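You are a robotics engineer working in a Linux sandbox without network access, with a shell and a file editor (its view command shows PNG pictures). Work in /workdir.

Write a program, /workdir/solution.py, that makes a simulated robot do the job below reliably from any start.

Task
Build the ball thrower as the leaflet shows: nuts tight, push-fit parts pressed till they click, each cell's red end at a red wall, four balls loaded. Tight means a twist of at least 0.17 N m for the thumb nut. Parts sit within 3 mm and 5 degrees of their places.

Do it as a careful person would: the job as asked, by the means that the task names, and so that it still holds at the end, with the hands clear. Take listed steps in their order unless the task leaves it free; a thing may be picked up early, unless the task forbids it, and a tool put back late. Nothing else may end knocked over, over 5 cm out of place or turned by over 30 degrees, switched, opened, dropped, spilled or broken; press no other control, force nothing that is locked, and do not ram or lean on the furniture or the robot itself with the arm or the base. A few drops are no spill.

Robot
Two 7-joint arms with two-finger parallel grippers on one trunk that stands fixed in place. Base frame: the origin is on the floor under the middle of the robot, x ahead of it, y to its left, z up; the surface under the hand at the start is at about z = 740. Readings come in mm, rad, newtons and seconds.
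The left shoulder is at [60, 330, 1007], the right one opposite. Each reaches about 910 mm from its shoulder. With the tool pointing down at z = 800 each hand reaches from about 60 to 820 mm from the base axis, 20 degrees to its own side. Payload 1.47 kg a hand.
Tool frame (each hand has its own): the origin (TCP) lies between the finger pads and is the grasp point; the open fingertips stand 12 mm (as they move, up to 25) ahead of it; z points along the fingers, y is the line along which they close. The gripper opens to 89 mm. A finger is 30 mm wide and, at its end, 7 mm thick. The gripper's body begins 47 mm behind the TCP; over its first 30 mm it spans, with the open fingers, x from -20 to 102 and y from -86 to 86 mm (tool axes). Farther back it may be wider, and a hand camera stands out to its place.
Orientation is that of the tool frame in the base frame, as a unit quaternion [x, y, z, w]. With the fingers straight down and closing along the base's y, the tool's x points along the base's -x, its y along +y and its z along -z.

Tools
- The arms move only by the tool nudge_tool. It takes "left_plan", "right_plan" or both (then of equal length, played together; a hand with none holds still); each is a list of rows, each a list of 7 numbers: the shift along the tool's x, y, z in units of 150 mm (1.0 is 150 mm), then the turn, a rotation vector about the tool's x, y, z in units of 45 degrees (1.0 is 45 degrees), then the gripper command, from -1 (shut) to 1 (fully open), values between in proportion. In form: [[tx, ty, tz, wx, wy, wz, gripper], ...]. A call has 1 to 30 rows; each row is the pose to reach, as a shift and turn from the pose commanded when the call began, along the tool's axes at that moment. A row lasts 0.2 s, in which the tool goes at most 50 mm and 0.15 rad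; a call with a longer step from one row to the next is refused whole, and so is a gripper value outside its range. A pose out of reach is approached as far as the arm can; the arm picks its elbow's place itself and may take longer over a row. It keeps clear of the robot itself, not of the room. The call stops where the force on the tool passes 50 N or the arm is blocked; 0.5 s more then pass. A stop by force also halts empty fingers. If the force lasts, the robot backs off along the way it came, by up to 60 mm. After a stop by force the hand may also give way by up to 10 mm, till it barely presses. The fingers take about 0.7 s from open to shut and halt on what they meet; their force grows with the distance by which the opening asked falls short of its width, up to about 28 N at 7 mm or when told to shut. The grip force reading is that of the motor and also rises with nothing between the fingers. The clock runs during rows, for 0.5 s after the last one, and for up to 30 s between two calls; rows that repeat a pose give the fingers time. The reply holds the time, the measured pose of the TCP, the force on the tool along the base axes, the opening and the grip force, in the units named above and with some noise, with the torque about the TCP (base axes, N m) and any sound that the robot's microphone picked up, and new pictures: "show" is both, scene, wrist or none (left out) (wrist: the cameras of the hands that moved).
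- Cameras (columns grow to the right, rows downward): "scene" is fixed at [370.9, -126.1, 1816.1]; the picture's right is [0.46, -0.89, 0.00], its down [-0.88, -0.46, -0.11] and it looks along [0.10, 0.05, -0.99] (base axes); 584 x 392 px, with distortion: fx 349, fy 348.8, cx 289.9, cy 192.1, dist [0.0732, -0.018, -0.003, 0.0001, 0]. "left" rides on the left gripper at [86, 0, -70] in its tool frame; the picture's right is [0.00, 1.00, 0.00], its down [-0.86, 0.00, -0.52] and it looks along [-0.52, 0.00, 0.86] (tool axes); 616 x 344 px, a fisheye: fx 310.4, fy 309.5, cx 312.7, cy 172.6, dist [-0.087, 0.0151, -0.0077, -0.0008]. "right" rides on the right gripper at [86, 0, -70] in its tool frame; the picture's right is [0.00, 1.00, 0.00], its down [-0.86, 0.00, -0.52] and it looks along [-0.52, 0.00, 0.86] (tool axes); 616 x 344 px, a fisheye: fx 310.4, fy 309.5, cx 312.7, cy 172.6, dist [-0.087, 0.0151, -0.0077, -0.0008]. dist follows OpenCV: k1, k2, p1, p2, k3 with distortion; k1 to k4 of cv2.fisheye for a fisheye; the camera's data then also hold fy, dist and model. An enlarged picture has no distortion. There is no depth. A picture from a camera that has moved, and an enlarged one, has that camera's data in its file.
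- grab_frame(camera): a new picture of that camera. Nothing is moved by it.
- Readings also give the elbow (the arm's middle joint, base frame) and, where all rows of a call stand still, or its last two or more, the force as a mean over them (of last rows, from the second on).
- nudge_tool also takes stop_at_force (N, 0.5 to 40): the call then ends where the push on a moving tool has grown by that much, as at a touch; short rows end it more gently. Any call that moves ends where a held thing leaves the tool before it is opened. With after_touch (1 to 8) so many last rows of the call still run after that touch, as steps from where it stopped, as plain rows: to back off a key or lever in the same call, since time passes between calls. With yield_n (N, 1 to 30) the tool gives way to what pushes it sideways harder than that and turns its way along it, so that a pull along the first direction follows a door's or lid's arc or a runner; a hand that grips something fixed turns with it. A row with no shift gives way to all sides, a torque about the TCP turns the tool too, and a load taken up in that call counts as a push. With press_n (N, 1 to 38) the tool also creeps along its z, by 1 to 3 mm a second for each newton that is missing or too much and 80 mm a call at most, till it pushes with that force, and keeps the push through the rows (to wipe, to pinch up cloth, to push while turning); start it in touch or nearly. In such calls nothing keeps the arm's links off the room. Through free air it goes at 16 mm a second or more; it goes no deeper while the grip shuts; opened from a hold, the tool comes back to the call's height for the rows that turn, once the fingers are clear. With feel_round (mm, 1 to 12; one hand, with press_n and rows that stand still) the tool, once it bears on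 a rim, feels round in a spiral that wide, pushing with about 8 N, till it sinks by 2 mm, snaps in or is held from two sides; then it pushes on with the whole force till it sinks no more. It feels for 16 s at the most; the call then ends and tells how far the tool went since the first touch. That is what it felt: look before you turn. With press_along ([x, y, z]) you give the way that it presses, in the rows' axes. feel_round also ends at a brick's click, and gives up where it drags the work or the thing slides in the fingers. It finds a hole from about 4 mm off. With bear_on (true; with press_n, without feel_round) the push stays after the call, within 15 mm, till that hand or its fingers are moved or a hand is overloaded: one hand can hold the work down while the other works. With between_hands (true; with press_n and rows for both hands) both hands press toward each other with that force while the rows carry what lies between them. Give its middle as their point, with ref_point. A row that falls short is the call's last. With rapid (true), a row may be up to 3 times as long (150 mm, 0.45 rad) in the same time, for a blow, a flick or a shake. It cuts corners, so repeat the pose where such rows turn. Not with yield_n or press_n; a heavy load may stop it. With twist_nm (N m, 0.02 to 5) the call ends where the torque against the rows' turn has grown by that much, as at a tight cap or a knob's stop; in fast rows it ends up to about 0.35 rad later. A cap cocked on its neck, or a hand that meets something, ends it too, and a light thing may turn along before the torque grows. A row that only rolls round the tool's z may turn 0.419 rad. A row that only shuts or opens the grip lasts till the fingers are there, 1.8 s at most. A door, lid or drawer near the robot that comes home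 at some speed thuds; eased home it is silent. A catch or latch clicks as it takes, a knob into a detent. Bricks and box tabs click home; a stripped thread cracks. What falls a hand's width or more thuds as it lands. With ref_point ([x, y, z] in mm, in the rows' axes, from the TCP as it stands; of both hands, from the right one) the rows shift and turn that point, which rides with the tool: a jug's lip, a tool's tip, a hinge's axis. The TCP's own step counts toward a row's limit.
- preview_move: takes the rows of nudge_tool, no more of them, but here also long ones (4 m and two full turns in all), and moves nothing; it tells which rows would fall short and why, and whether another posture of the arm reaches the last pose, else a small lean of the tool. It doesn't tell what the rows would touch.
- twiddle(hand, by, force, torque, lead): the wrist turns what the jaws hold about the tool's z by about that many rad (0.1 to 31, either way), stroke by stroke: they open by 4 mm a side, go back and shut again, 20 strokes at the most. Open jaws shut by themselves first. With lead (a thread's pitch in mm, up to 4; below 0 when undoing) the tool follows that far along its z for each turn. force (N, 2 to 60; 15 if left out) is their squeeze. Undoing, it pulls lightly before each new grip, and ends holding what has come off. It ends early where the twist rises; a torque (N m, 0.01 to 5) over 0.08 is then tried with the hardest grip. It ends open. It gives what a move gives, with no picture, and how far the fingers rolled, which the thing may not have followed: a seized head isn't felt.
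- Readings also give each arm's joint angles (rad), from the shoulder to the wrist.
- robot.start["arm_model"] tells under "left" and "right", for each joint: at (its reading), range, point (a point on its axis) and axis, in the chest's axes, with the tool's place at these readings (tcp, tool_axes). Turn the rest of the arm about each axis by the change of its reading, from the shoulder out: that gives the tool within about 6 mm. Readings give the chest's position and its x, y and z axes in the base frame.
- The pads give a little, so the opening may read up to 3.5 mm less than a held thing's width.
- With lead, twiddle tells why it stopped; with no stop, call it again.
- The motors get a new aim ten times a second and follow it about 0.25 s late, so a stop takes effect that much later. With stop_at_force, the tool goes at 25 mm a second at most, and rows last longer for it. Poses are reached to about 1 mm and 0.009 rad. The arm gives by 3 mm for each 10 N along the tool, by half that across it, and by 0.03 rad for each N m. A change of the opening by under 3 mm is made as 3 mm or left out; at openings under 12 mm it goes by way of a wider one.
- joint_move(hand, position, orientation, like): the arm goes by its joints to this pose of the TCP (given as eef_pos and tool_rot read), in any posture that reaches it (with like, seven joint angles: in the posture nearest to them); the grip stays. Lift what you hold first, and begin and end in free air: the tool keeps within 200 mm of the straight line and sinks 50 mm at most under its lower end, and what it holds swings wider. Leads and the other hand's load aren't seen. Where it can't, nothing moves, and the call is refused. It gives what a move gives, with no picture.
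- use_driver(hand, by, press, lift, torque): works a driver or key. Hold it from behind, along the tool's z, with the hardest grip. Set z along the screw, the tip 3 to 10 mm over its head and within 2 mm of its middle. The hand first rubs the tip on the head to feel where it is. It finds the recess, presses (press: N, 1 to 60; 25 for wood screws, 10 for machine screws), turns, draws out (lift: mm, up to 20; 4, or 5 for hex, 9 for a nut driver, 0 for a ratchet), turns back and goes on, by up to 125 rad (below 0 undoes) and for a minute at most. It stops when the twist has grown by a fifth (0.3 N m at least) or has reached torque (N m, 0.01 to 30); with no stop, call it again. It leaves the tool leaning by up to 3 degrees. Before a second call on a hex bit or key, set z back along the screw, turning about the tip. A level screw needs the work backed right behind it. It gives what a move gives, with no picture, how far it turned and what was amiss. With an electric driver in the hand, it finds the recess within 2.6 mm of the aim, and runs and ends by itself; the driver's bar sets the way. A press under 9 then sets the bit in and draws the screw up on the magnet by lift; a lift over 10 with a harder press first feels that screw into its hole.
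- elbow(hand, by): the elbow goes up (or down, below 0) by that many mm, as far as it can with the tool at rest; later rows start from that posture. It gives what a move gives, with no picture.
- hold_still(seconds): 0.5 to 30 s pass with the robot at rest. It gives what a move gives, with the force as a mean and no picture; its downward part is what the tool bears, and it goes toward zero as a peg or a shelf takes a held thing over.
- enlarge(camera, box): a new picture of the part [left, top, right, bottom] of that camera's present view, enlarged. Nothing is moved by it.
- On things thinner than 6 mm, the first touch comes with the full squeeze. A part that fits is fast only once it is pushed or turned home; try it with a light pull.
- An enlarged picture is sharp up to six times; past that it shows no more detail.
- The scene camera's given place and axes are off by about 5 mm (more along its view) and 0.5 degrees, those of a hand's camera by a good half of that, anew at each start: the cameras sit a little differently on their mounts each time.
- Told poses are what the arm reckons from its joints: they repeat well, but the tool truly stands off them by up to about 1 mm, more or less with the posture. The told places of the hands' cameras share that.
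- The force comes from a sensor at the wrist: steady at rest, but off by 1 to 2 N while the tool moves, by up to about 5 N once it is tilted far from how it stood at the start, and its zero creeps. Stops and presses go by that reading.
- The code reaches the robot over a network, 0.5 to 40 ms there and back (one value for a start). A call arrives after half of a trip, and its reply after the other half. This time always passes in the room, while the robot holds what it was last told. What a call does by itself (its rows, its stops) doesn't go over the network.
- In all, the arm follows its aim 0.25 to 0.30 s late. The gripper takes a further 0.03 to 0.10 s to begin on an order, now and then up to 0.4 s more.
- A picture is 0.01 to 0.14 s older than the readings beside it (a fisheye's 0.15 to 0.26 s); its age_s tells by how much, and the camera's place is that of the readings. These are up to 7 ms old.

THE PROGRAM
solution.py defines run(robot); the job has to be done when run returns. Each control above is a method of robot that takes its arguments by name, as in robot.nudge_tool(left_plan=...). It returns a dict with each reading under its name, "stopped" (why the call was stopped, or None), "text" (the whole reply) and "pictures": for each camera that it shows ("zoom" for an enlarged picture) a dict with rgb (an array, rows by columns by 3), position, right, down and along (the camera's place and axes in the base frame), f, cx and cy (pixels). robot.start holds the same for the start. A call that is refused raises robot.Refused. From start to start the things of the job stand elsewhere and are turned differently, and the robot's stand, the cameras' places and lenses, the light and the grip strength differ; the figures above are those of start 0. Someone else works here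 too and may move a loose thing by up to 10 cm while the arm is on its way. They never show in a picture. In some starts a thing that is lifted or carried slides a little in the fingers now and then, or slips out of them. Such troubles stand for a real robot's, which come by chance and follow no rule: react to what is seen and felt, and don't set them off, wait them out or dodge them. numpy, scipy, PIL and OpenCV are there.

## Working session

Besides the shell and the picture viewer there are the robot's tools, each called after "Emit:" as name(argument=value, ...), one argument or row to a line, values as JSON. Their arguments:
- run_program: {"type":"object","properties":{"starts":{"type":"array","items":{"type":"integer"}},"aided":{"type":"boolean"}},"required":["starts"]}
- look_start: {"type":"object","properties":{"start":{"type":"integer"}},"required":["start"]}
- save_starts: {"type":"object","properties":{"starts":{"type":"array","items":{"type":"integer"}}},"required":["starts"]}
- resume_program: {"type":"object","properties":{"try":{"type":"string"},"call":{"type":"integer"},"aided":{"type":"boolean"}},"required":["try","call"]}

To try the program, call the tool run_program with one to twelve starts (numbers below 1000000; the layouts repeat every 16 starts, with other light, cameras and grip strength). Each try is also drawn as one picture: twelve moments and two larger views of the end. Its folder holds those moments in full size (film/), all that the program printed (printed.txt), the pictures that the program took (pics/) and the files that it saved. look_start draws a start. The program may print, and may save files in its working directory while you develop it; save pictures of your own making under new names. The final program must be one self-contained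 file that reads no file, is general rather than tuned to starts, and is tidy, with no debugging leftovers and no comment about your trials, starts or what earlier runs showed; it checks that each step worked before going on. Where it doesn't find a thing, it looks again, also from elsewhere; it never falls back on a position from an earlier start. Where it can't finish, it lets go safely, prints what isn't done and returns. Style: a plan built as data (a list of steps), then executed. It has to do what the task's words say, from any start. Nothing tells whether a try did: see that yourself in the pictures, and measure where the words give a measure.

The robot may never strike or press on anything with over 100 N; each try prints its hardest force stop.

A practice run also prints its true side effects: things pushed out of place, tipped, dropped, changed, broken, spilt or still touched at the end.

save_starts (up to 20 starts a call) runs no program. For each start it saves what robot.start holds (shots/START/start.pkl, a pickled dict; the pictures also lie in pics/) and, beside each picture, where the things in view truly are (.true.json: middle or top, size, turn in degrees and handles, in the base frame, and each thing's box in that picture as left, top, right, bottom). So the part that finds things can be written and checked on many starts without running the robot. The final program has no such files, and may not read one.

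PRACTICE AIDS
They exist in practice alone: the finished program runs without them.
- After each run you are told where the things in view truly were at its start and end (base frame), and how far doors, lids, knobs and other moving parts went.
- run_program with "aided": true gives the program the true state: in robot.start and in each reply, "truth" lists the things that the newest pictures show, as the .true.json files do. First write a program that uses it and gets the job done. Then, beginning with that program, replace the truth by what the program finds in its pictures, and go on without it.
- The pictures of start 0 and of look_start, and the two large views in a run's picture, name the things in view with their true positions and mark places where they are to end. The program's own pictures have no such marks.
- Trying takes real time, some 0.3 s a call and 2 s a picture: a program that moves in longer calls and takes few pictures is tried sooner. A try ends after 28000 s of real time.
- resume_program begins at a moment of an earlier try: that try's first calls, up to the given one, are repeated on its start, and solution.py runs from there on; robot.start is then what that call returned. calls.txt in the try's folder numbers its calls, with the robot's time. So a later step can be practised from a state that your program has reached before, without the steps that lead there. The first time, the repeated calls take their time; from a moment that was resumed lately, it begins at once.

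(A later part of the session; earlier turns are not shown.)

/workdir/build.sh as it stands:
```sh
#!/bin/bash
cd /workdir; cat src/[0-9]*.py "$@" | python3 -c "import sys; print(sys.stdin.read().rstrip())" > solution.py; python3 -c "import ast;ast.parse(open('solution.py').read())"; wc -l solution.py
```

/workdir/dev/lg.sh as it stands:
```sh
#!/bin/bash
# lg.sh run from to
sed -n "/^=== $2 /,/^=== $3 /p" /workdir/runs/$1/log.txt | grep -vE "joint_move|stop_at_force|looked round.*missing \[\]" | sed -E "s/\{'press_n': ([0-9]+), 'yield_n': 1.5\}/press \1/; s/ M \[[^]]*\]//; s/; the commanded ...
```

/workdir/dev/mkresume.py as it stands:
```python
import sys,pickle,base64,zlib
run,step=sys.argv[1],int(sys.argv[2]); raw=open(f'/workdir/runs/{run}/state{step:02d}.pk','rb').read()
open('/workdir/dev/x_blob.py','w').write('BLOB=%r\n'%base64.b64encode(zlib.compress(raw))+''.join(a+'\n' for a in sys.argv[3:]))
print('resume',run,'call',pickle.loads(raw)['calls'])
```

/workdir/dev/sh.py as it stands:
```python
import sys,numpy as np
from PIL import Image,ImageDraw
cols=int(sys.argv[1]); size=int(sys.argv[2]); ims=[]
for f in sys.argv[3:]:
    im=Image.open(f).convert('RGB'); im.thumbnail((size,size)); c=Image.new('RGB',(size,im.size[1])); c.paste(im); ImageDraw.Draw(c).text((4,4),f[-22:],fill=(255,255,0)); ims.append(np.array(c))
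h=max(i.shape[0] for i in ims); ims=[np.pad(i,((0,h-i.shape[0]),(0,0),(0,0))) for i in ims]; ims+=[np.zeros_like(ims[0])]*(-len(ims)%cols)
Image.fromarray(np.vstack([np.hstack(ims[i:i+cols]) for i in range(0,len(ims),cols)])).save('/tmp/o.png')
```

```bash
cd /workdir; dev/lg.sh 022_start13 0 9 170 | head -220
```

```text
=== 0 left motor after call 37 t=29.9 real 113
 #39 base [-3.69 -1.15 0.05] camera dz 2.2 sup 0.40 0.41 level 749.1
 #39 base [ 0.26 0.52 -0.01] camera dz -0.9 sup 0.41 0.40 level 748.2
 gauged right level 748.2 mount [ 1.1 -1.77 -7.06]
 #45 base [ 2.7 -0.23 -0.1 ] camera dz -0.4 sup 0.39 0.39 level 748.2
 #45 base [ 0.48 -0.42 0. ] camera dz 1.0 sup 0.39 0.39 level 749.2
 gauged left level 749.2 mount [-0.98 3.32 -0.28]
 plan left cost 4.2 lean 0 direct True from [-229.4 5.59 0.02] up [ 0. -0. 1.] cpu 0.4
 #50 located motor [-229.79 5.07 0.32] flat True sup 0.52
 [67.9] picked w 24.0 in hand vs plan [ 0.53 0.46 0.12 -0.21 -0.25 0.13] sup 0.59
 #55 base [-0.2 1.05 0.01] camera dz -0.0 sup 0.38 0.38 level 748.7
 #55 load moved [ 0.64 -0.16 0.07 -0.03 -0.1 -0.02] sup [0.57, 0.58] w 24.0
 touch at [ 0.29 -0.07 12.71 -0.23 0.1 -0. ]
 #58 [76.4] press 7 F [ 0. -0.7 0. ] w 24.0 | 
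 pressed to [-0.2 -1.7 5.91 -0.23 0.1 -0. ]
 touch at [-0.15 -1. 0.71 0.02 0.08 0.11]
 #60 [80.1] press 1 F [ 0. -0.2 0.3] w 24.0 | 
 pressed to [-0.14 -1.1 0.71 -0.08 0.04 0.11]
 inserted True clicked False off [-0.14 -1.1 0.71 -0.08 0.04 0.11]
 #63 base [ 0.11 -0.77 0.01] camera dz -0.1 sup 0.44 0.41 level 748.7
 #63 [82.6] inspect fitted [-0.32 -0.18 0.37 -0.11 0.03 -0. ] sup 0.58 (1.11) match 0.70 view 0.89
=== 1 right motor after call 63 t=82.6 real 220
 plan left cost 4.4 lean 0 direct True from [-169.51 5.66 0.1 ] up [0. 0. 1.] cpu 0.2
 #66 located motor [-169.76 4.77 0.26] flat True sup 0.60
 [91.7] picked w 24.3 in hand vs plan [ 0.21 0.1 0.06 0.12 0.07 -0.16] sup 0.57
 #71 base [-0.39 1.44 0.11] camera dz -1.3 sup 0.39 0.38 level 748.7
 #71 load moved [-0.4 0.13 1.24 0.11 -0.13 0. ] sup [0.4, 0.56] w 24.3
 touch at [ 0.29 -0.7 10.78 -0.38 -0.08 -0. ]
 #74 [100.4] press 7 F [ 0.1 -0.6 -0.3] w 24.3 | 
 pressed to [ 0.07 -1.92 2.98 -0.38 -0.08 -0. ]
 #75 [102.3] press 1 F [-0.1 -0.2 -0.2] w 24.3 | 
 pressed to [ 0.06 -1.72 1.78 -0.38 -0.08 -0. ]
 inserted True clicked False off [ 0.06 -1.72 1.78 -0.38 -0.08 -0. ]
 #78 base [ 0.54 -1.82 -0.11] camera dz -0.2 sup 0.41 0.41 level 748.7
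 #78 [104.8] inspect fitted [-0.01 -0.73 0.34 -0.09 0.08 -0. ] sup 0.57 (1.10) match 0.75 view 0.89
=== 2 left spacer after call 78 t=104.8 real 272
 plan left cost 3.8 lean 0 direct True from [-228.42 -60.82 -5.8 ] up [ 0.02 -0.02 1. ] cpu 0.2
 #81 located spacer [-225.35 -59.51 0.15] flat True sup 0.58
 re-plan [-2.57 -2.39 5.85 0.86 -0.83 -0. ]
 plan left cost 3.7 lean 0 direct True from [-225.35 -59.51 0.15] up [-0. -0.01 1. ] cpu 0.2
 #84 identify spacer at [-225.6 -59.71 31.26] up [-0.01 -0.01 -1. ] sup 0.53 match 0.95 flat True sure False cpu 0.7
 #84 located spacer [-225.44 -59.51 0.06] flat True sup 0.53
 [118.0] picked w 14.1 in hand vs plan [ 0.07 0.1 -0.11 -0.24 0.09 -0.45] sup 0.61
 #89 base [-0.43 0.45 -0.15] camera dz -0.4 sup 0.51 0.51 level 748.7
 #89 load moved [-0.17 -0.07 0.04 0.26 0.08 0.03] sup [0.59] w 14.1
 touch at [-0.2 0.1 -0.06 -0.06 0.25 0. ]
 #92 [129.3] press 1 F [ 0.3 -0.2 2.4] w 14.1 | 
 pressed to [-0.16 -0.39 -0.06 0.09 0.2 0. ]
 inserted True clicked False off [-0.16 -0.39 -0.06 0.09 0.2 0. ]
 #95 base [ 0.47 -0.2 -0.06] camera dz 0.8 sup 0.54 0.54 level 748.7
 #95 [132.2] inspect fitted [-0.34 -0.62 0.5 -0.3 0.18 -0. ] sup 0.75 (1.14) match 0.83 view 0.93
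=== 3 right spacer after call 95 t=132.2 real 342
 plan left cost 4.1 lean 0 direct True from [-172.49 -61.58 -5.66] up [ 0.02 -0.02 1. ] cpu 0.1
 #98 located spacer [-170.01 -60.29 0.33] flat True sup 0.63
 re-plan [-1.62 -2.45 5.92 0.95 -0.26 0. ]
 plan left cost 4.0 lean 0 direct True from [-170.01 -60.29 0.33] up [-0. -0.01 1. ] cpu 0.1
 #101 located spacer [-170.06 -60.65 0.14] flat True sup 0.62
 [144.3] picked w 14.1 in hand vs plan [ 0.27 0.1 -0.16 -0.43 -0.06 -0.35] sup 0.64
 #106 base [-0.18 0.13 0.26] camera dz -2.7 sup 0.45 0.43 level 748.7
 #106 load moved [-1.29 -0.29 2.89 0.04 0.36 -0. ] sup [0.33, 0.62] w 14.1
 touch at [-0.36 0.19 42.46 0.27 -0.14 -0. ]
 #109 [153.4] press 7 F [0.5 0.4 0.8] w 14.1 | 
 pressed to [-0.35 0.09 28.56 0.27 -0.14 -0. ]
 #111 [158.1] press 1 F [-0.6 -0.3 2.2] w 14.1 | 
 pressed to [-0.27 0.39 -2.54 0.37 -0.1 -0. ]
 inserted True clicked False off [-0.27 0.39 -2.54 0.37 -0.1 -0. ]
 #114 base [ 0.26 -0.05 -0.15] camera dz -2.5 sup 0.66 0.65 level 748.7
 #114 [160.6] inspect fitted [-1.78 1.49 -2.89 0.04 -1.37 0. ] sup 0.81 (1.23) match 0.74 view 0.86
=== 4 clamp plate after call 114 t=160.6 real 414
 plan right cost 5.1 lean 0 direct True from [169.66 35.95 10.12] up [0.01 0. 1. ] cpu 0.1
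 #119 located clamp plate [167.49 37.66 14.36] flat False sup 0.35
 [175.6] picked w 41.9 in hand vs plan [ 0.46 -0.39 0.32 0.51 -0.07 0.02] sup 0.77
 #124 base [-4.2 2.29 0.13] camera dz 0.6 sup 0.25 0.47 level 748.7
 #124 load moved [ 0.58 1.06 3.7 0.56 0.14 -0.02] sup [0.41, 0.79] w 41.9
 #127 [187.3] press 1 F [-0.1 0.4 0.4] w 41.9 | 
 pressed to [ 0.9 -0.23 1.02 0.08 -0.22 -0.17]
 inserted True clicked False off [ 0.9 -0.23 1.02 0.08 -0.22 -0.17]
 #130 base [ 0.21 -0.82 -0.01] camera dz 0.1 sup 0.41 0.43 level 748.7
 #130 [189.8] inspect fitted [ 0.47 0.57 -0.35 -0.13 0.15 -0.2 ] sup 0.81 (1.16) match 0.86 view 0.79
=== 5 left thumb nut after call 130 t=189.8 real 478
 plan left cost 3.7 lean 0 direct True from [-285.53 -55.68 -0.16] up [ 0. -0. 1.] cpu 0.2
 #135 located thumb nut [-286.51 -56.4 0.49] flat True sup 0.68
 [203.3] picked w 24.3 in hand vs plan [-0.38 0.19 -0.06 -0.3 0.11 -0.34] sup 0.60
 #140 base [ 3.53 -1.4 -0.1 ] camera dz 0.1 sup 0.49 0.49 level 748.7
 #140 load moved [-0.41 0.08 -0.01 0.7 -0.07 -0.05] sup [0.66] w 24.3
 touch at [-0.12 -0.2 6.56 -0.08 0.11 -0. ]
 #143 [212.1] press 1 F [-0.3 -0.2 0.8] w 24.3 | 
 pressed to [-0.12 -0.2 6.56 -0.08 0.11 -0. ]
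 inserted True clicked False off [-0.12 -0.2 6.56 -0.08 0.11 -0. ]
 #146 base [ 0.15 0.06 -0.05] camera dz 0.5 sup 0.45 0.45 level 748.7
 #146 [214.6] inspect fitted [ 0.36 -0.55 6.91 -0.05 0.07 -0. ] sup 0.72 (1.11) match 0.98 view 1.00
 #150 base [-0.99 -0.56 -0.24] camera dz -0.3 sup 0.38 0.39 level 748.7
 #150 [222.3] inspect fitted [ 0.59 -0.17 5.86 0.24 -0.2 -0. ] sup 0.71 (1.10) match 0.98 view 1.00
 #153 [228.3] {'twist_nm': 0.25} F [-1.5 -1.2 2.9] w 23.2 | 
 #157 base [-0.36 -0.55 -0.14] camera dz 0.8 sup 0.31 0.32 level 748.7
 #157 [233.3] inspect fitted [ 0.72 -0.55 6. 0.06 -0.06 0. ] sup 0.70 (1.08) match 0.98 view 1.00
 #160 [238.5] {'twist_nm': 0.25} F [-1. -0.8 2.9] w 24.8 | 
 #164 base [0.4 0.7 0.5] camera dz 0.1 sup 0.37 0.37 level 748.7
 #164 [243.5] inspect fitted [ 0.03 -0.53 4.72 0.19 -0.05 0. ] sup 0.68 (1.04) match 0.98 view 1.00
 #167 [248.5] {'twist_nm': 0.25} F [-3.5 -0.7 1.3] w 24.3 | 
 #171 base [-0.18 -0.36 0.44] camera dz 0.1 sup 0.37 0.38 level 748.7
 #171 [253.5] inspect fitted [-0.48 -0.42 3.73 0.08 0.13 -0. ] sup 0.70 (1.08) match 0.98 view 1.00
 #174 [258.7] {'twist_nm': 0.25} F [-1.8 -1. 3.1] w 24.0 | 
 #178 base [-0.25 0.11 0.05] camera dz 0.4 sup 0.35 0.39 level 748.7
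 #178 [263.8] inspect fitted [-0.66 -0.54 3.21 0.2 0.07 0. ] sup 0.66 (1.01) match 0.98 view 1.00
 #181 [268.8] {'twist_nm': 0.25} F [-3.8 0. 3.8] w 24.8 | 
 #185 base [-0.29 -0.55 0.25] camera dz -0.5 sup 0.40 0.34 level 748.7
 #185 [274.3] inspect fitted [-0.42 -0.21 1.64 0.21 -0.22 -0. ] sup 0.70 (1.07) match 0.98 view 1.00
 #188 [279.5] {'twist_nm': 0.25} F [0.2 0. 0.5] w 24.0 | 
 #192 base [ 0.06 -0.05 -0.01] camera dz -0.0 sup 0.38 0.33 level 748.7
 #192 [284.5] inspect fitted [-0.38 -0.34 1.01 -0.01 -0.25 0. ] sup 0.67 (1.03) match 0.98 view 1.00
 #195 [289.5] {'twist_nm': 0.25} F [-1. -1.3 3.4] w 24.3 | 
 #199 base [ 0.08 -0.23 0.01] camera dz -0.1 sup 0.40 0.40 level 748.7
 #199 [294.5] inspect fitted [-0.44 -0.52 0.33 0.21 -0. -0. ] sup 0.66 (1.01) match 0.98 view 1.00
 #202 [298.4] {'twist_nm': 0.25} F [-0.7 0.3 0.5] w 23.2 |  6 (left hand): the torque grew by the amount asked
 #207 base [-0.46 0.62 0.15] camera dz 0.2 sup 0.43 0.47 level 748.7
 #207 [303.0] inspect fitted [ 0.02 -0.22 0.82 0.38 -0.62 0. ] sup 0.76 (1.17) match 0.97 view 1.00
=== 6 right thumb nut after call 207 t=303.0 real 753
 plan left cost 4.0 lean 0 direct True from [-348.13 -49.08 -0.04] up [ 0. -0. 1.] cpu 0.1
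 #210 located thumb nut [-348.98 -48.99 0.46] flat True sup 0.68
 [311.9] picked w 24.0 in hand vs plan [ 0.34 0.55 -0.76 -0.16 0.15 -0.13] sup 0.63
 #215 base [ 0.67 -0.69 0.02] camera dz -0.2 sup 0.48 0.47 level 748.7
 #215 load moved [-0.12 -0.4 0.12 0.06 0.09 0.02] sup [0.61] w 24.0
 touch at [-0.29 -0.07 6.12 0.38 0.05 -0. ]
 #218 [322.8] press 1 F [-0.1 -0.5 0.8] w 23.7 | 
 pressed to [-0.29 -0.07 6.12 0.41 -0.06 -0. ]
 inserted True clicked False off [-0.29 -0.07 6.12 0.41 -0.06 -0. ]
 #221 base [ 0.26 -0.01 0.17] camera dz -0.4 sup 0.73 0.73 level 748.7
 #221 [325.2] inspect fitted [-0.32 -0.69 6.1 -0.45 0.26 -0. ] sup 0.73 (1.12) match 0.96 view 1.00
 #227 base [-1.77 0.34 0.02] camera dz 0.7 sup 0.45 0.48 level 748.7
 #227 [337.6] inspect fitted [-0.7 -0.49 5.96 0.13 -0.1 0. ] sup 0.61 (0.94) match 0.97 view 1.00
 #230 [343.6] {'twist_nm': 0.25} F [-1.5 -4.8 3. ] w 24.8 | 
 #234 base [-0.98 0.03 -0.08] camera dz 0.6 sup 0.50 0.50 level 748.7
 #234 [349.2] inspect fitted [-0.42 -0.52 5.26 0.76 -0.43 0. ] sup 0.68 (1.04) match 0.98 view 1.00
 #237 [354.2] {'twist_nm': 0.25} F [-1.7 -3.2 0.9] w 23.2 | 
 #241 base [-0.01 -0.97 -0.51] camera dz 0.8 sup 0.51 0.51 level 748.7
 #241 [359.2] inspect fitted [-0.29 -0.58 4.47 0.26 -0.06 -0. ] sup 0.63 (0.96) match 0.98 view 1.00
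 #244 [364.3] {'twist_nm': 0.25} F [-4.7 -3.9 1.8] w 24.8 | 
 #248 base [ 0.5 -0.95 -0.62] camera dz 0.8 sup 0.51 0.52 level 748.7
 #248 [370.0] inspect fitted [-0.29 -0.34 3.46 0.04 -0.27 0. ] sup 0.66 (1.01) match 0.98 view 1.00
 #251 [375.1] {'twist_nm': 0.25} F [-3.3 -4.4 2. ] w 24.8 | 
 #255 base [ 0.05 -1.06 -0.52] camera dz 0.7 sup 0.52 0.52 level 748.7
 #255 [380.8] inspect fitted [-0.31 -0.27 2.54 0.15 -0.44 0. ] sup 0.68 (1.05) match 0.98 view 1.00
 #258 [386.1] {'twist_nm': 0.25} F [-1.6 -2.9 0.9] w 23.2 | 
 #262 base [-0.37 -0.36 -0.58] camera dz 0.5 sup 0.50 0.50 level 748.7
 #262 [391.3] inspect fitted [-0.29 -0.3 1.64 0.04 -0.08 -0. ] sup 0.62 (0.96) match 0.98 view 1.00
 #265 [396.5] {'twist_nm': 0.25} F [-1.2 -4. 0.8] w 24.8 | 
 #269 base [-0.7 -0.07 -0.22] camera dz 0.5 sup 0.52 0.52 level 748.7
 #269 [401.5] inspect fitted [-0.38 -0.44 0.99 0.39 -0.11 -0. ] sup 0.68 (1.04) match 0.98 view 1.00
 #272 [406.8] {'twist_nm': 0.25} F [-3.5 -4.6 3.2] w 23.2 | 
 #276 base [-1.04 -0.75 -0.43] camera dz 0.6 sup 0.51 0.51 level 748.7
 #276 [412.2] inspect fitted [-0.34 -0.24 -0.03 -0.03 -0.33 -0. ] sup 0.64 (0.98) match 0.98 view 1.00
 #279 [415.8] {'twist_nm': 0.25} F [-0.6 -1. 2.2] w 24.3 |  6 (right hand): the torque grew by the amount asked
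 #291 base [-1.2 2.12 -0.01] camera dz 0.0 sup 0.61 0.61 level 748.7
 #291 [428.3] inspect fitted [ 0.44 -0.98 -0.3 0.49 -0.35 -0. ] sup 0.66 (1.02) match 0.98 view 1.00
=== 7 left flywheel after call 291 t=428.3 real 1050
 plan right cost 6.4 lean 10 direct True from [242.74 167.44 -0.35] up [-0. 0. 1.] cpu 0.2
 #294 located flywheel [244.41 168.81 21.06] flat True sup 0.57
 [436.7] picked w 47.7 in hand vs plan [-0.27 -0.3 1.38 -0.19 0.14 -0.08] sup 0.55
 #299 base [-0.28 -1.72 -0.42] camera dz 2.1 sup 0.33 0.39 level 748.7
 #299 load moved [ 1.02 1.33 -1.46 -0.17 -0.4 -0.06] sup [0.41, 0.56] w 47.7
 touch at [-0.39 0.31 0.95 0.2 0.06 0.01]
 #302 [449.0] press 22 F [-0.8 -0.7 19.5] w 56.0 | heard: snap
 pressed to [-0.27 0.13 -0.75 -0.56 0.15 -0. ]
 #303 [451.0] press 1 F [1.2 1. 1.3] w 56.0 | 
 pressed to [ 1.31 -1.41 -0.65 -0.76 0.27 0.08]
 inserted True clicked True off [ 1.31 -1.41 -0.65 -0.76 0.27 0.08]
 #306 base [0.47 0.06 0.27] camera dz 1.8 sup 0.40 0.38 level 748.7
 #306 [453.4] inspect fitted [ 0.39 -1.09 1.06 -0.41 -0.21 -0. ] sup 0.60 (1.20) match 0.82 view 1.00
=== 8 right flywheel after call 306 t=453.4 real 1116
 plan right cost 6.2 lean 10 direct True from [333.05 174.51 -3.45] up [0. 0. 1.] cpu 0.1
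 #309 located flywheel [332.38 172.88 -0.74] flat True sup 0.55
 [462.8] picked w 47.2 in hand vs plan [-0.45 0.99 -1.72 -0.1 0.31 -0. ] sup 0.46
 #314 base [-0.12 -1.35 0.16] camera dz 1.1 sup 0.40 0.40 level 748.7
 #314 load moved [ 0.49 -0.15 -1.29 -0.18 -0.06 -0.44] sup [0.32, 0.5] w 46.7
 touch at [-0.36 0.01 14.74 0.04 -0.12 0.02]
 #317 [473.3] press 7 F [-0.2 -0.2 0.5] w 55.2 | 
 pressed to [ 0.01 -0.66 2.34 0.04 -0.12 0.02]
 #318 [475.2] press 22 F [-2.7 -1.5 19.3] w 55.2 | heard: snap
 pressed to [-0.52 -0.41 -1.26 -0.2 -0.17 0.19]
 #319 [477.2] press 1 F [0.2 0.2 3.3] w 55.2 | 
 pressed to [ 0.79 -1.38 -0.96 -0.83 -0.2 0.1 ]
 inserted True clicked True off [ 0.79 -1.38 -0.96 -0.83 -0.2 0.1 ]
 #322 base [-0.05 0.47 -0.16] camera dz 0.8 sup 0.41 0.41 level 748.7
 #322 [479.7] inspect fitted [ 0.25 -0.93 0.19 0.54 -0.04 0. ] sup 0.55 (1.10) match 0.70 view 1.00
=== 9 front cell after call 322 t=479.7 real 1184
```

```bash
cd /workdir; python3 dev/mkresume.py 022_start13 9; ./build.sh dev/x_log.py dev/x_run.py dev/x_blob.py; sed -n '318,326p' runs/022_start13/calls.txt | cut -c1-200
```

```text
resume 022_start13 call 322
2115 solution.py
318 475.2 s nudge_tool
319 477.2 s nudge_tool
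320 478.1 s nudge_tool
321 479.7 s nudge_tool
322 479.7 s enlarge
```

Emit:
resume_program(
  try="022_start13",
  call=322,
)

```text
start 13: the program ran to its end; ended at 866 s after 230 calls; force stops 0; side effects: none; picture: runs/023_start13/film.png
truly, at the start (base frame, mm): thrower base middle [652.0, 33.0, 781.0], turned -94.0 degrees; clamp plate middle [675.0, -139.0, 760.0], turned -4.0 degrees; motor middle [668.0, 202.0, 781.0], turned -94.0 degrees; spacer middle [603.0, 207.0, 764.0], turned -94.0 degrees; motor middle [672.0, 262.0, 781.0], turned -94.0 degrees; spacer middle [607.0, 262.0, 764.0], turned -94.0 degrees; practice ball middle [758.0, 347.0, 768.0], turned -94.0 degrees; practice ball middle [754.0, 277.0, 768.0], turned -94.0 degrees; practice ball middle [828.0, 342.0, 768.0], turned -94.0 degrees; practice ball middle [823.0, 272.0, 768.0], turned -94.0 degrees; thumb nut middle [617.0, 326.0, 755.0], turned -94.0 degrees; flywheel middle [790.0, -222.0, 759.0], turned -94.0 degrees; lithium cell middle [574.0, -292.0, 757.0], turned -94.0 degrees; thumb nut middle [621.0, 386.0, 755.0], turned -94.0 degrees; flywheel middle [784.0, -312.0, 759.0], turned -94.0 degrees; lithium cell middle [629.0, -296.0, 757.0], turned -94.0 degrees
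truly, at the end (base frame, mm): thrower base middle [641.0, 36.0, 781.0], turned -96.0 degrees; clamp plate middle [592.0, 41.0, 800.0], turned 84.0 degrees; motor middle [586.0, -6.0, 799.0], turned -98.0 degrees; spacer middle [580.0, -54.0, 782.0], turned -118.0 degrees; motor middle [596.0, 88.0, 799.0], turned -132.0 degrees; spacer middle [602.0, 137.0, 782.0], turned -106.0 degrees; practice ball middle [646.0, 36.0, 865.0], turned -114.0 degrees; practice ball middle [649.0, 33.0, 826.0], turned -111.0 degrees; practice ball middle [649.0, 35.0, 904.0], turned 166.0 degrees; practice ball middle [646.0, 35.0, 944.0], turned -94.0 degrees; thumb nut middle [602.0, 137.0, 810.0], turned -140.0 degrees; flywheel middle [596.0, 88.0, 826.0], turned 3.0 degrees; lithium cell middle [665.0, 111.0, 777.0], turned -97.0 degrees; thumb nut middle [581.0, -54.0, 810.0], turned -159.0 degrees; flywheel middle [586.0, -6.0, 826.0], turned -91.0 degrees; lithium cell middle [705.0, 107.0, 777.0], turned -97.0 degrees
The thrower is built and loaded.
```

View /workdir/runs/023_start13/film.png

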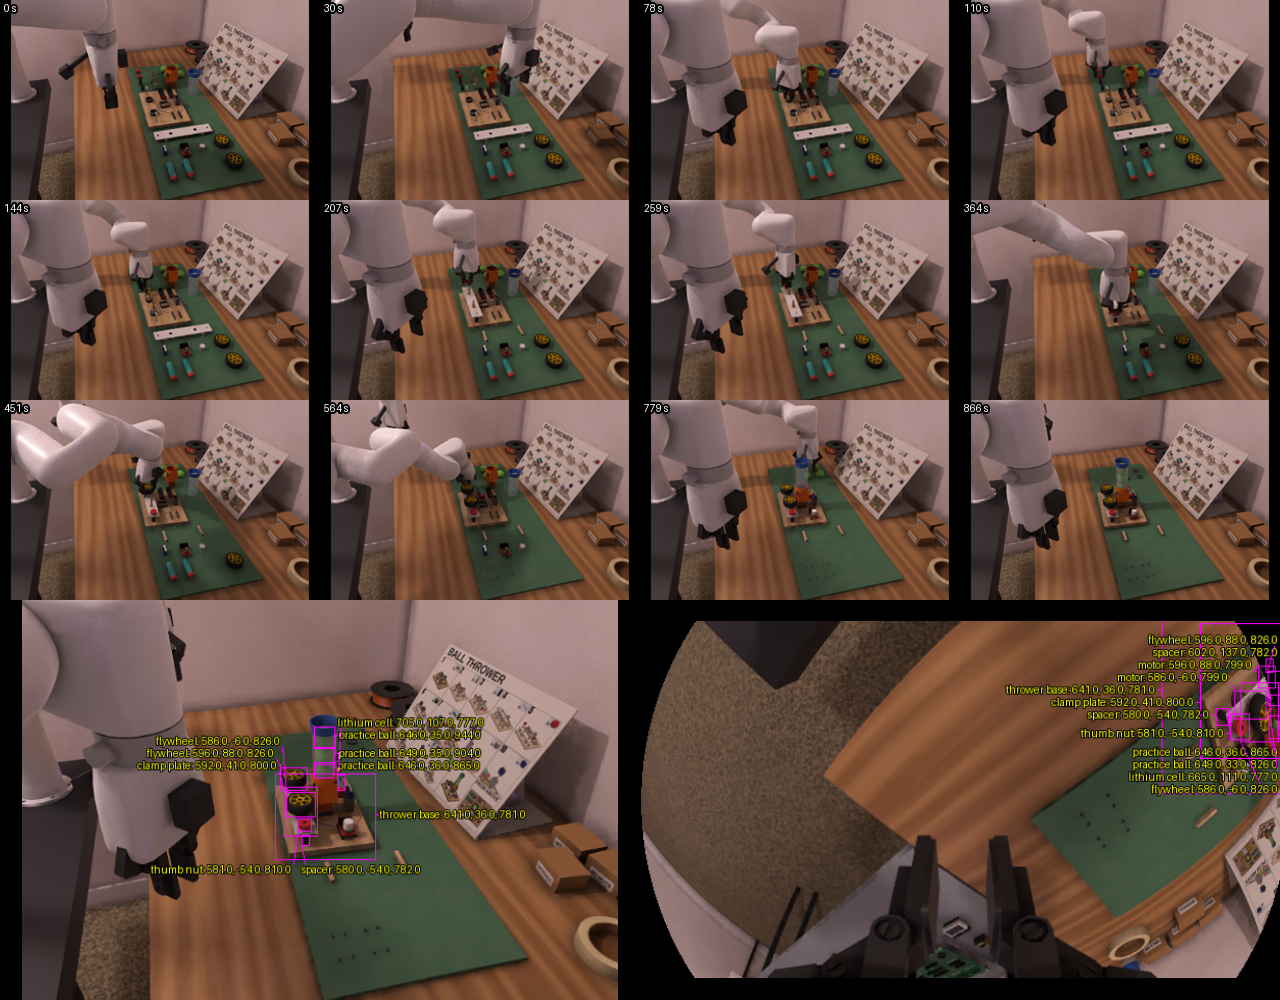

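```bash
cd /workdir; dev/lg.sh 023_start13 9 99 170 | head -220
```

```text
=== 9 front cell after call 322 t=0.0 real 791
 plan left cost 15.6 lean 40 direct False from [335.56 -34.99 5.25] up [-1. 0. -0.] cpu 4.4
 #328 located cell [338.41 -37.55 9.47] flat True sup 0.63
 [499.2] picked w 18.4 in hand vs plan [ 0.05 0.38 -0.51 0.21 -0.31 -0. ] sup 0.59
 #334 load moved [-0.33 -0. -0.01 0.03 -0.06 -0.09] sup [0.48] w 18.4
 plan left cost 6.7 lean 10 direct True from [-268.48 -64.76 8.71] up [1. 0. 0.] cpu 2.5
 #340 located cell [-268.53 -64.22 9.31] flat True sup 0.73
 [521.2] picked w 18.4 in hand vs plan [-0.04 0.36 -0.08 0.51 0.31 0.08] sup 0.55
 #345 base [ 3.73 -0.69 -0.06] camera dz -0.2 sup 0.47 0.48 level 748.7
 #345 load moved [-1.53 0.71 1.33 -0.05 -1.22 0.26] sup [0.57, 0.7] w 18.4
 touch at [-6.64 0.25 16.82 0.2 8.97 0.16]
 touch at [-1.2 0.13 5.12 0.13 0.21 0.02]
 #351 [535.9] press 22 F [-2.5 1.1 18.7] w 18.4 | heard: snap
 pressed to [-1.23 -0.48 -2.48 0.8 0.66 0.17]
 #352 [537.8] press 1 F [ 1.7 -0.6 2.2] w 18.4 | 
 pressed to [-1.76 -2.14 -2.28 0.5 0.52 -0.19]
 inserted True clicked True off [-1.76 -2.14 -2.28 0.5 0.52 -0.19]
 #355 base [-0.33 -0.91 0.38] camera dz -0.3 sup 0.63 0.63 level 748.7
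 #355 [540.3] inspect fitted [ 0.31 0.08 0.62 -0.43 0.78 0. ] sup 0.82 (1.17) match 0.85 view 0.98
=== 10 back cell after call 355 t=540.3 real 910
 plan right cost 12.2 lean 30 direct False from [329.51 19.49 6.4 ] up [-1. -0. -0.01] cpu 0.9
 #360 located cell [330.91 18.6 8.47] flat True sup 0.60
 [554.4] picked w 18.4 in hand vs plan [ 0.61 0.43 0.18 -0.19 -0.05 0.14] sup 0.48
 #365 load moved [ 0.05 -0.25 0.33 0.03 -0.03 -0.12] sup [0.4] w 18.4
 plan left cost 4.9 lean 0 direct True from [-193.97 -33.72 8.24] up [-1. 0. 0.] cpu 0.1
 #373 located cell [-192.12 -34.49 9.24] flat True sup 0.77
 [581.5] picked w 18.4 in hand vs plan [-0.2 0.81 0.08 0.75 -0.02 0. ] sup 0.60
 #378 base [-2.26 0.8 -0.2 ] camera dz -3.4 sup 0.56 0.56 level 748.7
 #378 load moved [-3.2 0.22 3.81 0. -0.21 -0.06] sup [0.34, 0.6] w 18.4
 touch at [-1.78 -0.62 10.05 -0.23 0.42 -0.06]
 #384 [595.9] press 7 F [-3. -1.2 4.8] w 18.4 | 
 pressed to [-1.05 -0.85 2.85 0.06 -0.25 -0.06]
 #385 [597.9] press 22 F [-2.8 0.9 19.1] w 18.4 | heard: snap
 pressed to [-0.96 -1.74 -3.85 1.12 -0.23 -0.38]
 #386 [599.8] press 1 F [3.2 0.7 1.3] w 18.4 | 
 pressed to [-1.81 -3.24 -3.65 0.22 -0.26 -0.38]
 inserted True clicked True off [-1.81 -3.24 -3.65 0.22 -0.26 -0.38]
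 #389 base [ 1.28 -1.33 0.6 ] camera dz -0.8 sup 0.57 0.57 level 748.7
 #389 [602.3] inspect fitted [ 0.35 -0.06 0.23 -1.01 0.49 0. ] sup 0.83 (1.19) match 0.89 view 0.92
=== 11 control board after call 389 t=602.3 real 1031
 plan right cost 5.6 lean 0 direct True from [254.89 30.95 -0.28] up [-0.01 0. 1. ] cpu 0.2
 #394 located control board [255.5 31.17 -0.1 ] flat True sup 0.44
 [616.4] picked w 28.0 in hand vs plan [ 0.82 0.59 -1.95 0.16 0.17 0.27] sup 0.32
 #399 base [-3.32 1.4 0.18] camera dz 0.8 sup 0.76 0.76 level 748.7
 #399 load moved [-0.31 -0.18 0.07 -0.09 -0.03 -0.32] sup [0.4] w 28.0
 touch at [-0.19 0.36 4.7 0.14 -0.29 -0.03]
 #402 [625.0] press 7 F [-0.7 -0.4 6.5] w 28.0 | 
 pressed to [ 0.02 0.27 4.5 -0.26 -0.19 -0.03]
 #403 [628.8] {'press_n': 22, 'feel_round': 2} F [-0.2 0.3 2. ] w 28.0 | : [-1.4, -1.2, -4.9] / heard: snap /  7 (right hand): it sank and bears again, or is held from tw
 pressed to [ 1.23 -0.92 -0.5 -0.11 -0.36 0.13]
 #404 [630.8] press 1 F [-0.7 0. 1. ] w 28.0 | 
 pressed to [ 1.23 -0.92 -0.5 -0.11 -0.36 0.13]
 inserted True clicked True off [ 1.23 -0.92 -0.5 -0.11 -0.36 0.13]
 #407 base [ 0.12 0.01 -0.26] camera dz 1.0 sup 0.82 0.82 level 748.7
 #407 [633.2] inspect fitted [-0.65 0.08 1.38 0.02 2.09 -0.5 ] sup 0.44 (0.87) match 0.75 view 0.99
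=== 12 knob after call 407 t=633.2 real 1093
 plan right cost 4.6 lean 0 direct True from [256.77 91.31 -0.08] up [-0. 0. 1.] cpu 0.2
 #410 located knob [256.81 90.99 -0.19] flat True sup 0.54
 [640.9] picked w 18.9 in hand vs plan [-0.41 0.82 0.06 0.27 -0.26 -0.05] sup 0.62
 #415 base [ 0.5 -0.26 0.07] camera dz 0.3 sup 0.47 0.53 level 748.7
 #415 load moved [ 0.12 -0.39 0.16 -0.12 -0.07 0.02] sup [0.55] w 18.9
 #418 [650.0] press 22 F [-1.8 -0.2 19.9] w 18.9 | heard: snap
 pressed to [ 0.34 -0.47 -0.52 -0.67 0.49 0.08]
 #419 [652.0] press 1 F [1.4 2.1 2.5] w 18.9 | 
 pressed to [ 0.64 -1.55 -0.72 -0.27 0.39 0.41]
 inserted True clicked True off [ 0.64 -1.55 -0.72 -0.27 0.39 0.41]
 #422 base [-0.35 -0.25 -0.37] camera dz 0.5 sup 0.48 0.48 level 748.7
 #424 base [ 1.22 -0.1 -0.05] camera dz -0.7 sup 0.61 0.61 level 748.7
 #424 [658.0] inspect fitted [-0.14 -0.2 -0.22 -0.57 0.07 -0. ] sup 0.49 (0.97) match 0.93 view 1.00
=== 13 servo after call 424 t=658.0 real 1147
 plan right cost 6.9 lean 20 direct True from [248.74 -37.78 -0.08] up [-0. -0. 1.] cpu 0.1
 #427 located servo [249.56 -38.36 0. ] flat True sup 0.58
 [664.9] picked w 12.0 in hand vs plan [ 0.53 0.62 0.25 0.02 -0.31 0.29] sup 0.53
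 #432 base [0.78 0.87 0.07] camera dz -3.9 sup 0.38 0.39 level 748.7
 #432 load moved [-4.04 0.12 4.58 -0.58 -0.03 -0.53] sup [0.38, 0.55] w 12.0
 touch at [ 0.49 -0.38 1.92 0.22 -0.33 -0.16]
 #435 [674.5] press 22 F [-3. -1.2 21.2] w 12.0 | 
 pressed to [ 0.94 -0.84 1.62 -0.24 0.52 -0.08]
 #436 [676.5] press 1 F [ 1.6 -0.4 2.1] w 12.0 | heard: snap
 pressed to [ 3.5 -3.4 -5.58 0.01 -0.07 -0.28]
 inserted True clicked True off [ 3.5 -3.4 -5.58 0.01 -0.07 -0.28]
 #439 base [ 1.19 -3.11 -0.97] camera dz -2.9 sup 0.45 0.45 level 748.7
 #439 [679.0] inspect fitted [-0.29 -0.15 -1.97 0.48 0.75 0.21] sup 0.59 (1.08) match 0.89 view 1.00
=== 14 feeder after call 439 t=679.0 real 1190
 plan left cost 7.1 lean 10 direct True from [-174.97 86.79 0.24] up [0. 0. 1.] cpu 0.0
 #444 located feeder [-174.74 86.84 1.42] flat False sup 0.49
 [694.4] picked w 54.1 in hand vs plan [-0.38 -0.17 -0.23 -0.21 0.13 0.02] sup 0.57
 #449 base [ 2.44 -1.43 0.13] camera dz -0.8 sup 0.37 0.34 level 748.7
 #449 load moved [-0.4 0.63 0.6 -0.01 0.08 -0.09] sup [0.5, 0.54] w 54.1
 touch at [-0.57 0.47 1.63 -0.12 0.35 -0.13]
 #452 [704.2] press 1 F [-0.3 0.2 0.6] w 54.1 | 
 pressed to [-0.8 -0.16 2.23 0.04 0.34 -0.12]
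 inserted True clicked False off [-0.8 -0.16 2.23 0.04 0.34 -0.12]
 #455 base [ 0.22 -0.15 0. ] camera dz -0.1 sup 0.38 0.37 level 748.7
 #455 [706.7] inspect fitted [-0.11 0.06 2.13 0.32 -0.12 -0.05] sup 0.59 (0.98) match 0.89 view 1.00
 #457 base [-0.08 -0.3 0.12] camera dz 0.0 sup 0.36 0.36 level 748.7
 #457 [710.2] inspect fitted [-0.05 -0.43 2.3 -0. -0.22 -0. ] sup 0.60 (1.00) match 0.93 view 1.00
 #460 [718.1] press 30 F [-2. 0.4 27.8] w 41.6 | heard: snap
 #461 [719.4] press 1 F [-0.8 0.4 1. ] w 43.5 |  4 (left hand): the held thing left the tool
 #463 base [-0.07 0. -0.09] camera dz 0.0 sup 0.36 0.36 level 748.7
 #463 [721.0] inspect fitted [ 0.25 -0.27 1.34 -0.02 -0.22 0.05] sup 0.58 (0.96) match 0.93 view 1.00
=== 15 tube after call 463 t=721.0 real 1258
 plan left cost 10.5 lean 30 direct False from [-90.77 173.12 0.7 ] up [ 0. -0. 1.] cpu 0.2
 #466 located tube [-90.88 171.83 0.38] flat True sup 0.65
 [728.5] picked w 56.8 in hand vs plan [-0.24 0.23 1.13 0.06 0.28 0.05] sup 0.49
 #471 load moved [ 0.11 -0.09 -0.04 -0.06 -0.19 0.08] sup [0.55] w 56.8
 plan left cost 5.0 lean 0 direct True from [-208.97 -16.67 0.48] up [ 0. -0. 1.] cpu 0.0
 #477 located tube [-209.34 -17.39 0.95] flat True sup 0.70
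 [744.5] picked w 57.3 in hand vs plan [ 0.45 0.22 0.05 0.02 -0.44 -0.15] sup 0.64
 #482 base [-0.32 -0.26 0.1 ] camera dz -0.5 sup 0.34 0.35 level 748.7
 #482 load moved [-0.59 0.44 0.76 0.07 -0.06 0. ] sup [0.55, 0.63] w 57.3
 touch at [-0.13 0.23 2.07 0.01 -0.39 0. ]
 #485 [754.1] press 1 F [-0.8 0.4 0.6] w 57.3 | 
 pressed to [-0.32 0.11 2.87 0.01 -0.39 0. ]
 inserted True clicked False off [-0.32 0.11 2.87 0.01 -0.39 0. ]
 #488 base [ 0.55 -0.01 -0. ] camera dz -0.1 sup 0.36 0.37 level 748.7
 #488 [756.5] inspect fitted [ 0.25 0.12 2.26 -0.18 0.1 0. ] sup 0.74 (1.10) match 0.81 view 1.00
 #490 base [-0.13 0.29 -0.02] camera dz -0.0 sup 0.35 0.35 level 748.7
 #490 [759.6] inspect fitted [ 0.27 0.15 2.46 -0.21 0.09 0. ] sup 0.75 (1.10) match 0.81 view 1.00
 #493 [767.7] press 30 F [-2.2 1.8 28.6] w 44.8 | heard: snap
 #494 [768.9] press 1 F [-1.2 0.5 2. ] w 46.4 |  4 (left hand): the held thing left the tool
 #496 base [ 0.1 -0.31 0.02] camera dz -0.3 sup 0.35 0.35 level 748.7
 #496 [770.5] inspect fitted [-0.01 0.07 1.05 -0.16 0.08 0. ] sup 0.78 (1.14) match 0.81 view 1.00
=== 16 first ball after call 496 t=770.5 real 1349
 #498 tube left eye [ 18.41 -159.15 279.38] green [-0.1 -0.11 -0.01 -0.01]
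 plan left cost 6.4 lean 0 direct True from [-251.96 86.17 19.38] up [-0. 0. 1.] cpu 1.0
 #501 located ball [-252.69 85.94 20.61] flat True sup 0.90
 [783.1] picked w 33.3 in hand vs plan [-0.89 0.69 0.25 -0.06 -0.1 0.14] sup 0.42
 #506 base [-0.01 0.14 -0.02] camera dz -0.5 sup 0.38 0.38 level 748.7
 #506 load moved [ 0.15 0.15 0.09 0.31 -0. -0.56] sup [0.38] w 33.3
 #508 [790.1] {} F [-0.8 0.4 1.2] w 48.3 | heard: thud
 #511 tube left eye [ 18.41 -159.15 279.38] green [ 0.57 0.06 0. -0. ]
=== 17 second ball after call 511 t=794.8 real 1386
 plan left cost 6.5 lean 10 direct True from [-321.95 83.52 19.81] up [-0. -0. 1.] cpu 0.9
 #514 located ball [-322.57 82.39 20.25] flat True sup 0.88
 [804.1] picked w 33.3 in hand vs plan [-0.84 1. 0.26 0.35 0. -0.03] sup 0.45
 #519 base [-0.49 0.11 -0.02] camera dz -0.5 sup 0.41 0.40 level 748.7
 #519 load moved [-1.48 -0.64 -4.55 -0.11 -0.85 -0.04] sup [0.31, 0.62] w 32.3
 #521 [812.4] {} F [-0.5 -0.2 2.7] w 48.3 | heard: thud
 #524 tube left eye [ 18.41 -159.15 279.38] green [ 0.61 0.5 0.04 -0. ]
=== 18 third ball after call 524 t=817.5 real 1417
 plan left cost 8.5 lean 20 direct True from [-324.4 152.43 19.68] up [-0. 0. 1.] cpu 0.7
 #527 located ball [-325.28 152.14 20.34] flat True sup 0.86
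 [827.8] picked w 32.8 in hand vs plan [-0.97 0.97 -0.48 0.02 0.15 -0.29] sup 0.39
 #532 base [ 0.01 0.44 -0.1 ] camera dz -0.6 sup 0.42 0.41 level 748.7
 #532 load moved [-1.9 -1.02 2.83 -0.05 -1.08 -0.11] sup [0.36, 0.57] w 32.3
 #537 tube left eye [ 18.41 -159.15 279.38] green [0.45 0.42 0.31 0.02]
=== 19 fourth ball after call 537 t=840.0 real 1451
 plan left cost 8.6 lean 20 direct True from [-255.12 155.3 18.5 ] up [0. 0. 1.] cpu 0.4
 #540 located ball [-255.59 154.49 21.34] flat False sup 0.50
 [849.2] picked w 33.3 in hand vs plan [ 2.24 0.29 -2.06 0.82 0.22 -0.03] sup 0.62
 #545 base [-0.2 0.05 0.01] camera dz -0.5 sup 0.39 0.41 level 748.7
 #545 load moved [ 0.09 -0.36 0.1 -0.06 -0. 0.04] sup [0.48, 0.5] w 33.3
 #550 tube left eye [ 18.41 -159.15 279.38] green [0.45 0.42 0.27 0.19]
PRINT The thrower is built and loaded.
END 865.8 real 1488 cpu 25
```

```bash
cd /workdir; ls runs/023_start13 | grep -E "o4(2|3)"; ls runs/023_start13/pics | tail -5; grep -n "servo" -A14 runs/021_start0/log.txt | sed -n '/=== 13/,/=== 14/p' | cut -c1-220; sed -n '/=== 13/,/=== 14/p' runs/023_start13/log.txt | cut -c1-260; python3 dev/sh.py 2 640 runs/023_start13/o432_load.jpg runs/023_start13/o439_inspect.jpg
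```

```text
o424_inspect.jpg
o427_locate.jpg
o432_load.jpg
o439_inspect.jpg
593_zoom.png
595_zoom.json
595_zoom.png
600_left.json
600_left.png
382:=== 13 servo after call 418 t=664.9 real 1062
383-  plan right cost 3.3 lean 0 direct True from [242.86 -44.63   0.82] up [ 0. -0.  1.] cpu 0.0
384-  #420 [668.6] looked round right eye [155.18 -45.42 138.42] missing [] cpu 0.0 level 747.7
385:  #421 located servo [243.07 -44.15   0.12] flat True sup 0.67
386-     #422 [670.8]  {'stop_at_force': 6} p [ 466.1 -292.7  790.1] F [ 0.9  0.6 -0.7] M [-0.11  0.14  0.  ] w 27.5 | 
387-  [671.8] picked w 11.9 in hand vs plan [-0.08 -0.66  0.05 -0.34 -0.17 -0.23] sup 0.55
388-  #426 base [-0.04 -0.23  0.34 -0.24  0.07 -0.25] sup 0.41 level 747.7
389-  #426 load moved [-0.44  0.2   0.12 -0.08 -0.02 -0.4 ] sup [0.48] w 11.9
390-     #427 [677.0]  {'stop_at_force': 4.0} p [568.  -47.  845.9] F [ 0.8  0.5 -0.9] M [-0.1   0.11  0.01] w 11.9 | 
391-     #428 [678.6]  {'stop_at_force': 4.0} p [568.2 -47.3 842.5] F [ 0.3  0.4 -0.6] M [-0.13  0.1   0.  ] w 11.9 | stopped in row 6 (right hand): touch
392-      touch at [-0.    0.15  9.21 -0.15 -0.26  0.09]
393-     #429 [680.6]  {'press_n': 7, 'yield_n': 1.5} p [567.2 -48.  837.4] F [ 2.9  1.7 -0.6] M [-0.04 -0.01  0.03] w 11.9 | 
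394-      pressed to [ 0.68 -0.86  4.11 -0.24 -0.18  0.09]
395-     #430 [682.5]  {'press_n': 22, 'yield_n': 1.5} p [567.6 -47.6 835.2] F [-1.6  0.  20.1] M [-0.08  0.06 -0.02] w 11.9 | heard: snap
396-      pressed to [ 0.29 -0.45  1.91 -0.23 -0.5  -0.07]
397-     #431 [684.5]  {'press_n': 1, 'yield_n': 1.5} p [566.5 -48.  835. ] F [1.7 1.  2.3] M [-0.03  0.   -0.04] w 11.9 | 
398-      pressed to [ 0.68 -1.56  1.71  0.01 -0.58  0.17]
399-  inserted True clicked True off [ 0.68 -1.56  1.71  0.01 -0.58  0.17]
=== 13 servo after call 424 t=658.0 real 1147
  plan right cost 6.9 lean 20 direct True from [248.74 -37.78  -0.08] up [-0. -0.  1.] cpu 0.1
  #426 [661.5] looked round right eye [193.4  -37.93 175.26] missing [] cpu 0.0 level 748.7
  #427 located servo [249.56 -38.36   0.  ] flat True sup 0.58
     #428 [664.0]  {'stop_at_force': 6} p [ 581.3 -211.9  789.4] F [-0.1  0.5  1.2] M [-0.1  -0.02  0.  ] w 25.6 | 
  [664.9] picked w 12.0 in hand vs plan [ 0.53  0.62  0.25  0.02 -0.31  0.29] sup 0.53
  #432 base [0.78 0.87 0.07] camera dz -3.9 sup 0.38 0.39 level 748.7
  #432 load moved [-4.04  0.12  4.58 -0.58 -0.03 -0.53] sup [0.38, 0.55] w 12.0
     #433 [670.6]  {'stop_at_force': 4.0} p [706.5  28.3 850.6] F [0.  0.4 0.7] M [-0.06  0.    0.  ] w 12.0 | 
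     #434 [672.6]  {'stop_at_force': 4.0} p [705.6  27.8 842. ] F [-0.6 -0.1  1.1] M [-0.09 -0.01 -0.01] w 12.0 | stopped in row 7 (right hand): touch
      touch at [ 0.49 -0.38  1.92  0.22 -0.33 -0.16]
     #435 [674.5]  {'press_n': 22, 'yield_n': 1.5} p [705.1  27.4 841.7] F [-3.  -1.2 21.2] M [-0.1  -0.01 -0.1 ] w 12.0 | 
      pressed to [ 0.94 -0.84  1.62 -0.24  0.52 -0.08]
     #436 [676.5]  {'press_n': 1, 'yield_n': 1.5} p [702.3  25.1 834.5] F [ 1.6 -0.4  2.1] M [-0.22 -0.07 -0.18] w 12.0 | heard: snap
      pressed to [ 3.5  -3.4  -5.58  0.01 -0.07 -0.28]
  inserted True clicked True off [ 3.5  -3.4  -5.58  0.01 -0.07 -0.28]
  #439 base [ 1.19 -3.11 -0.97] camera dz -2.9 sup 0.45 0.45 level 748.7
  #439 [679.0] inspect fitted [-0.29 -0.15 -1.97  0.48  0.75  0.21] sup 0.59 (1.08) match 0.89 view 1.00
=== 14 feeder after call 439 t=679.0 real 1190
```

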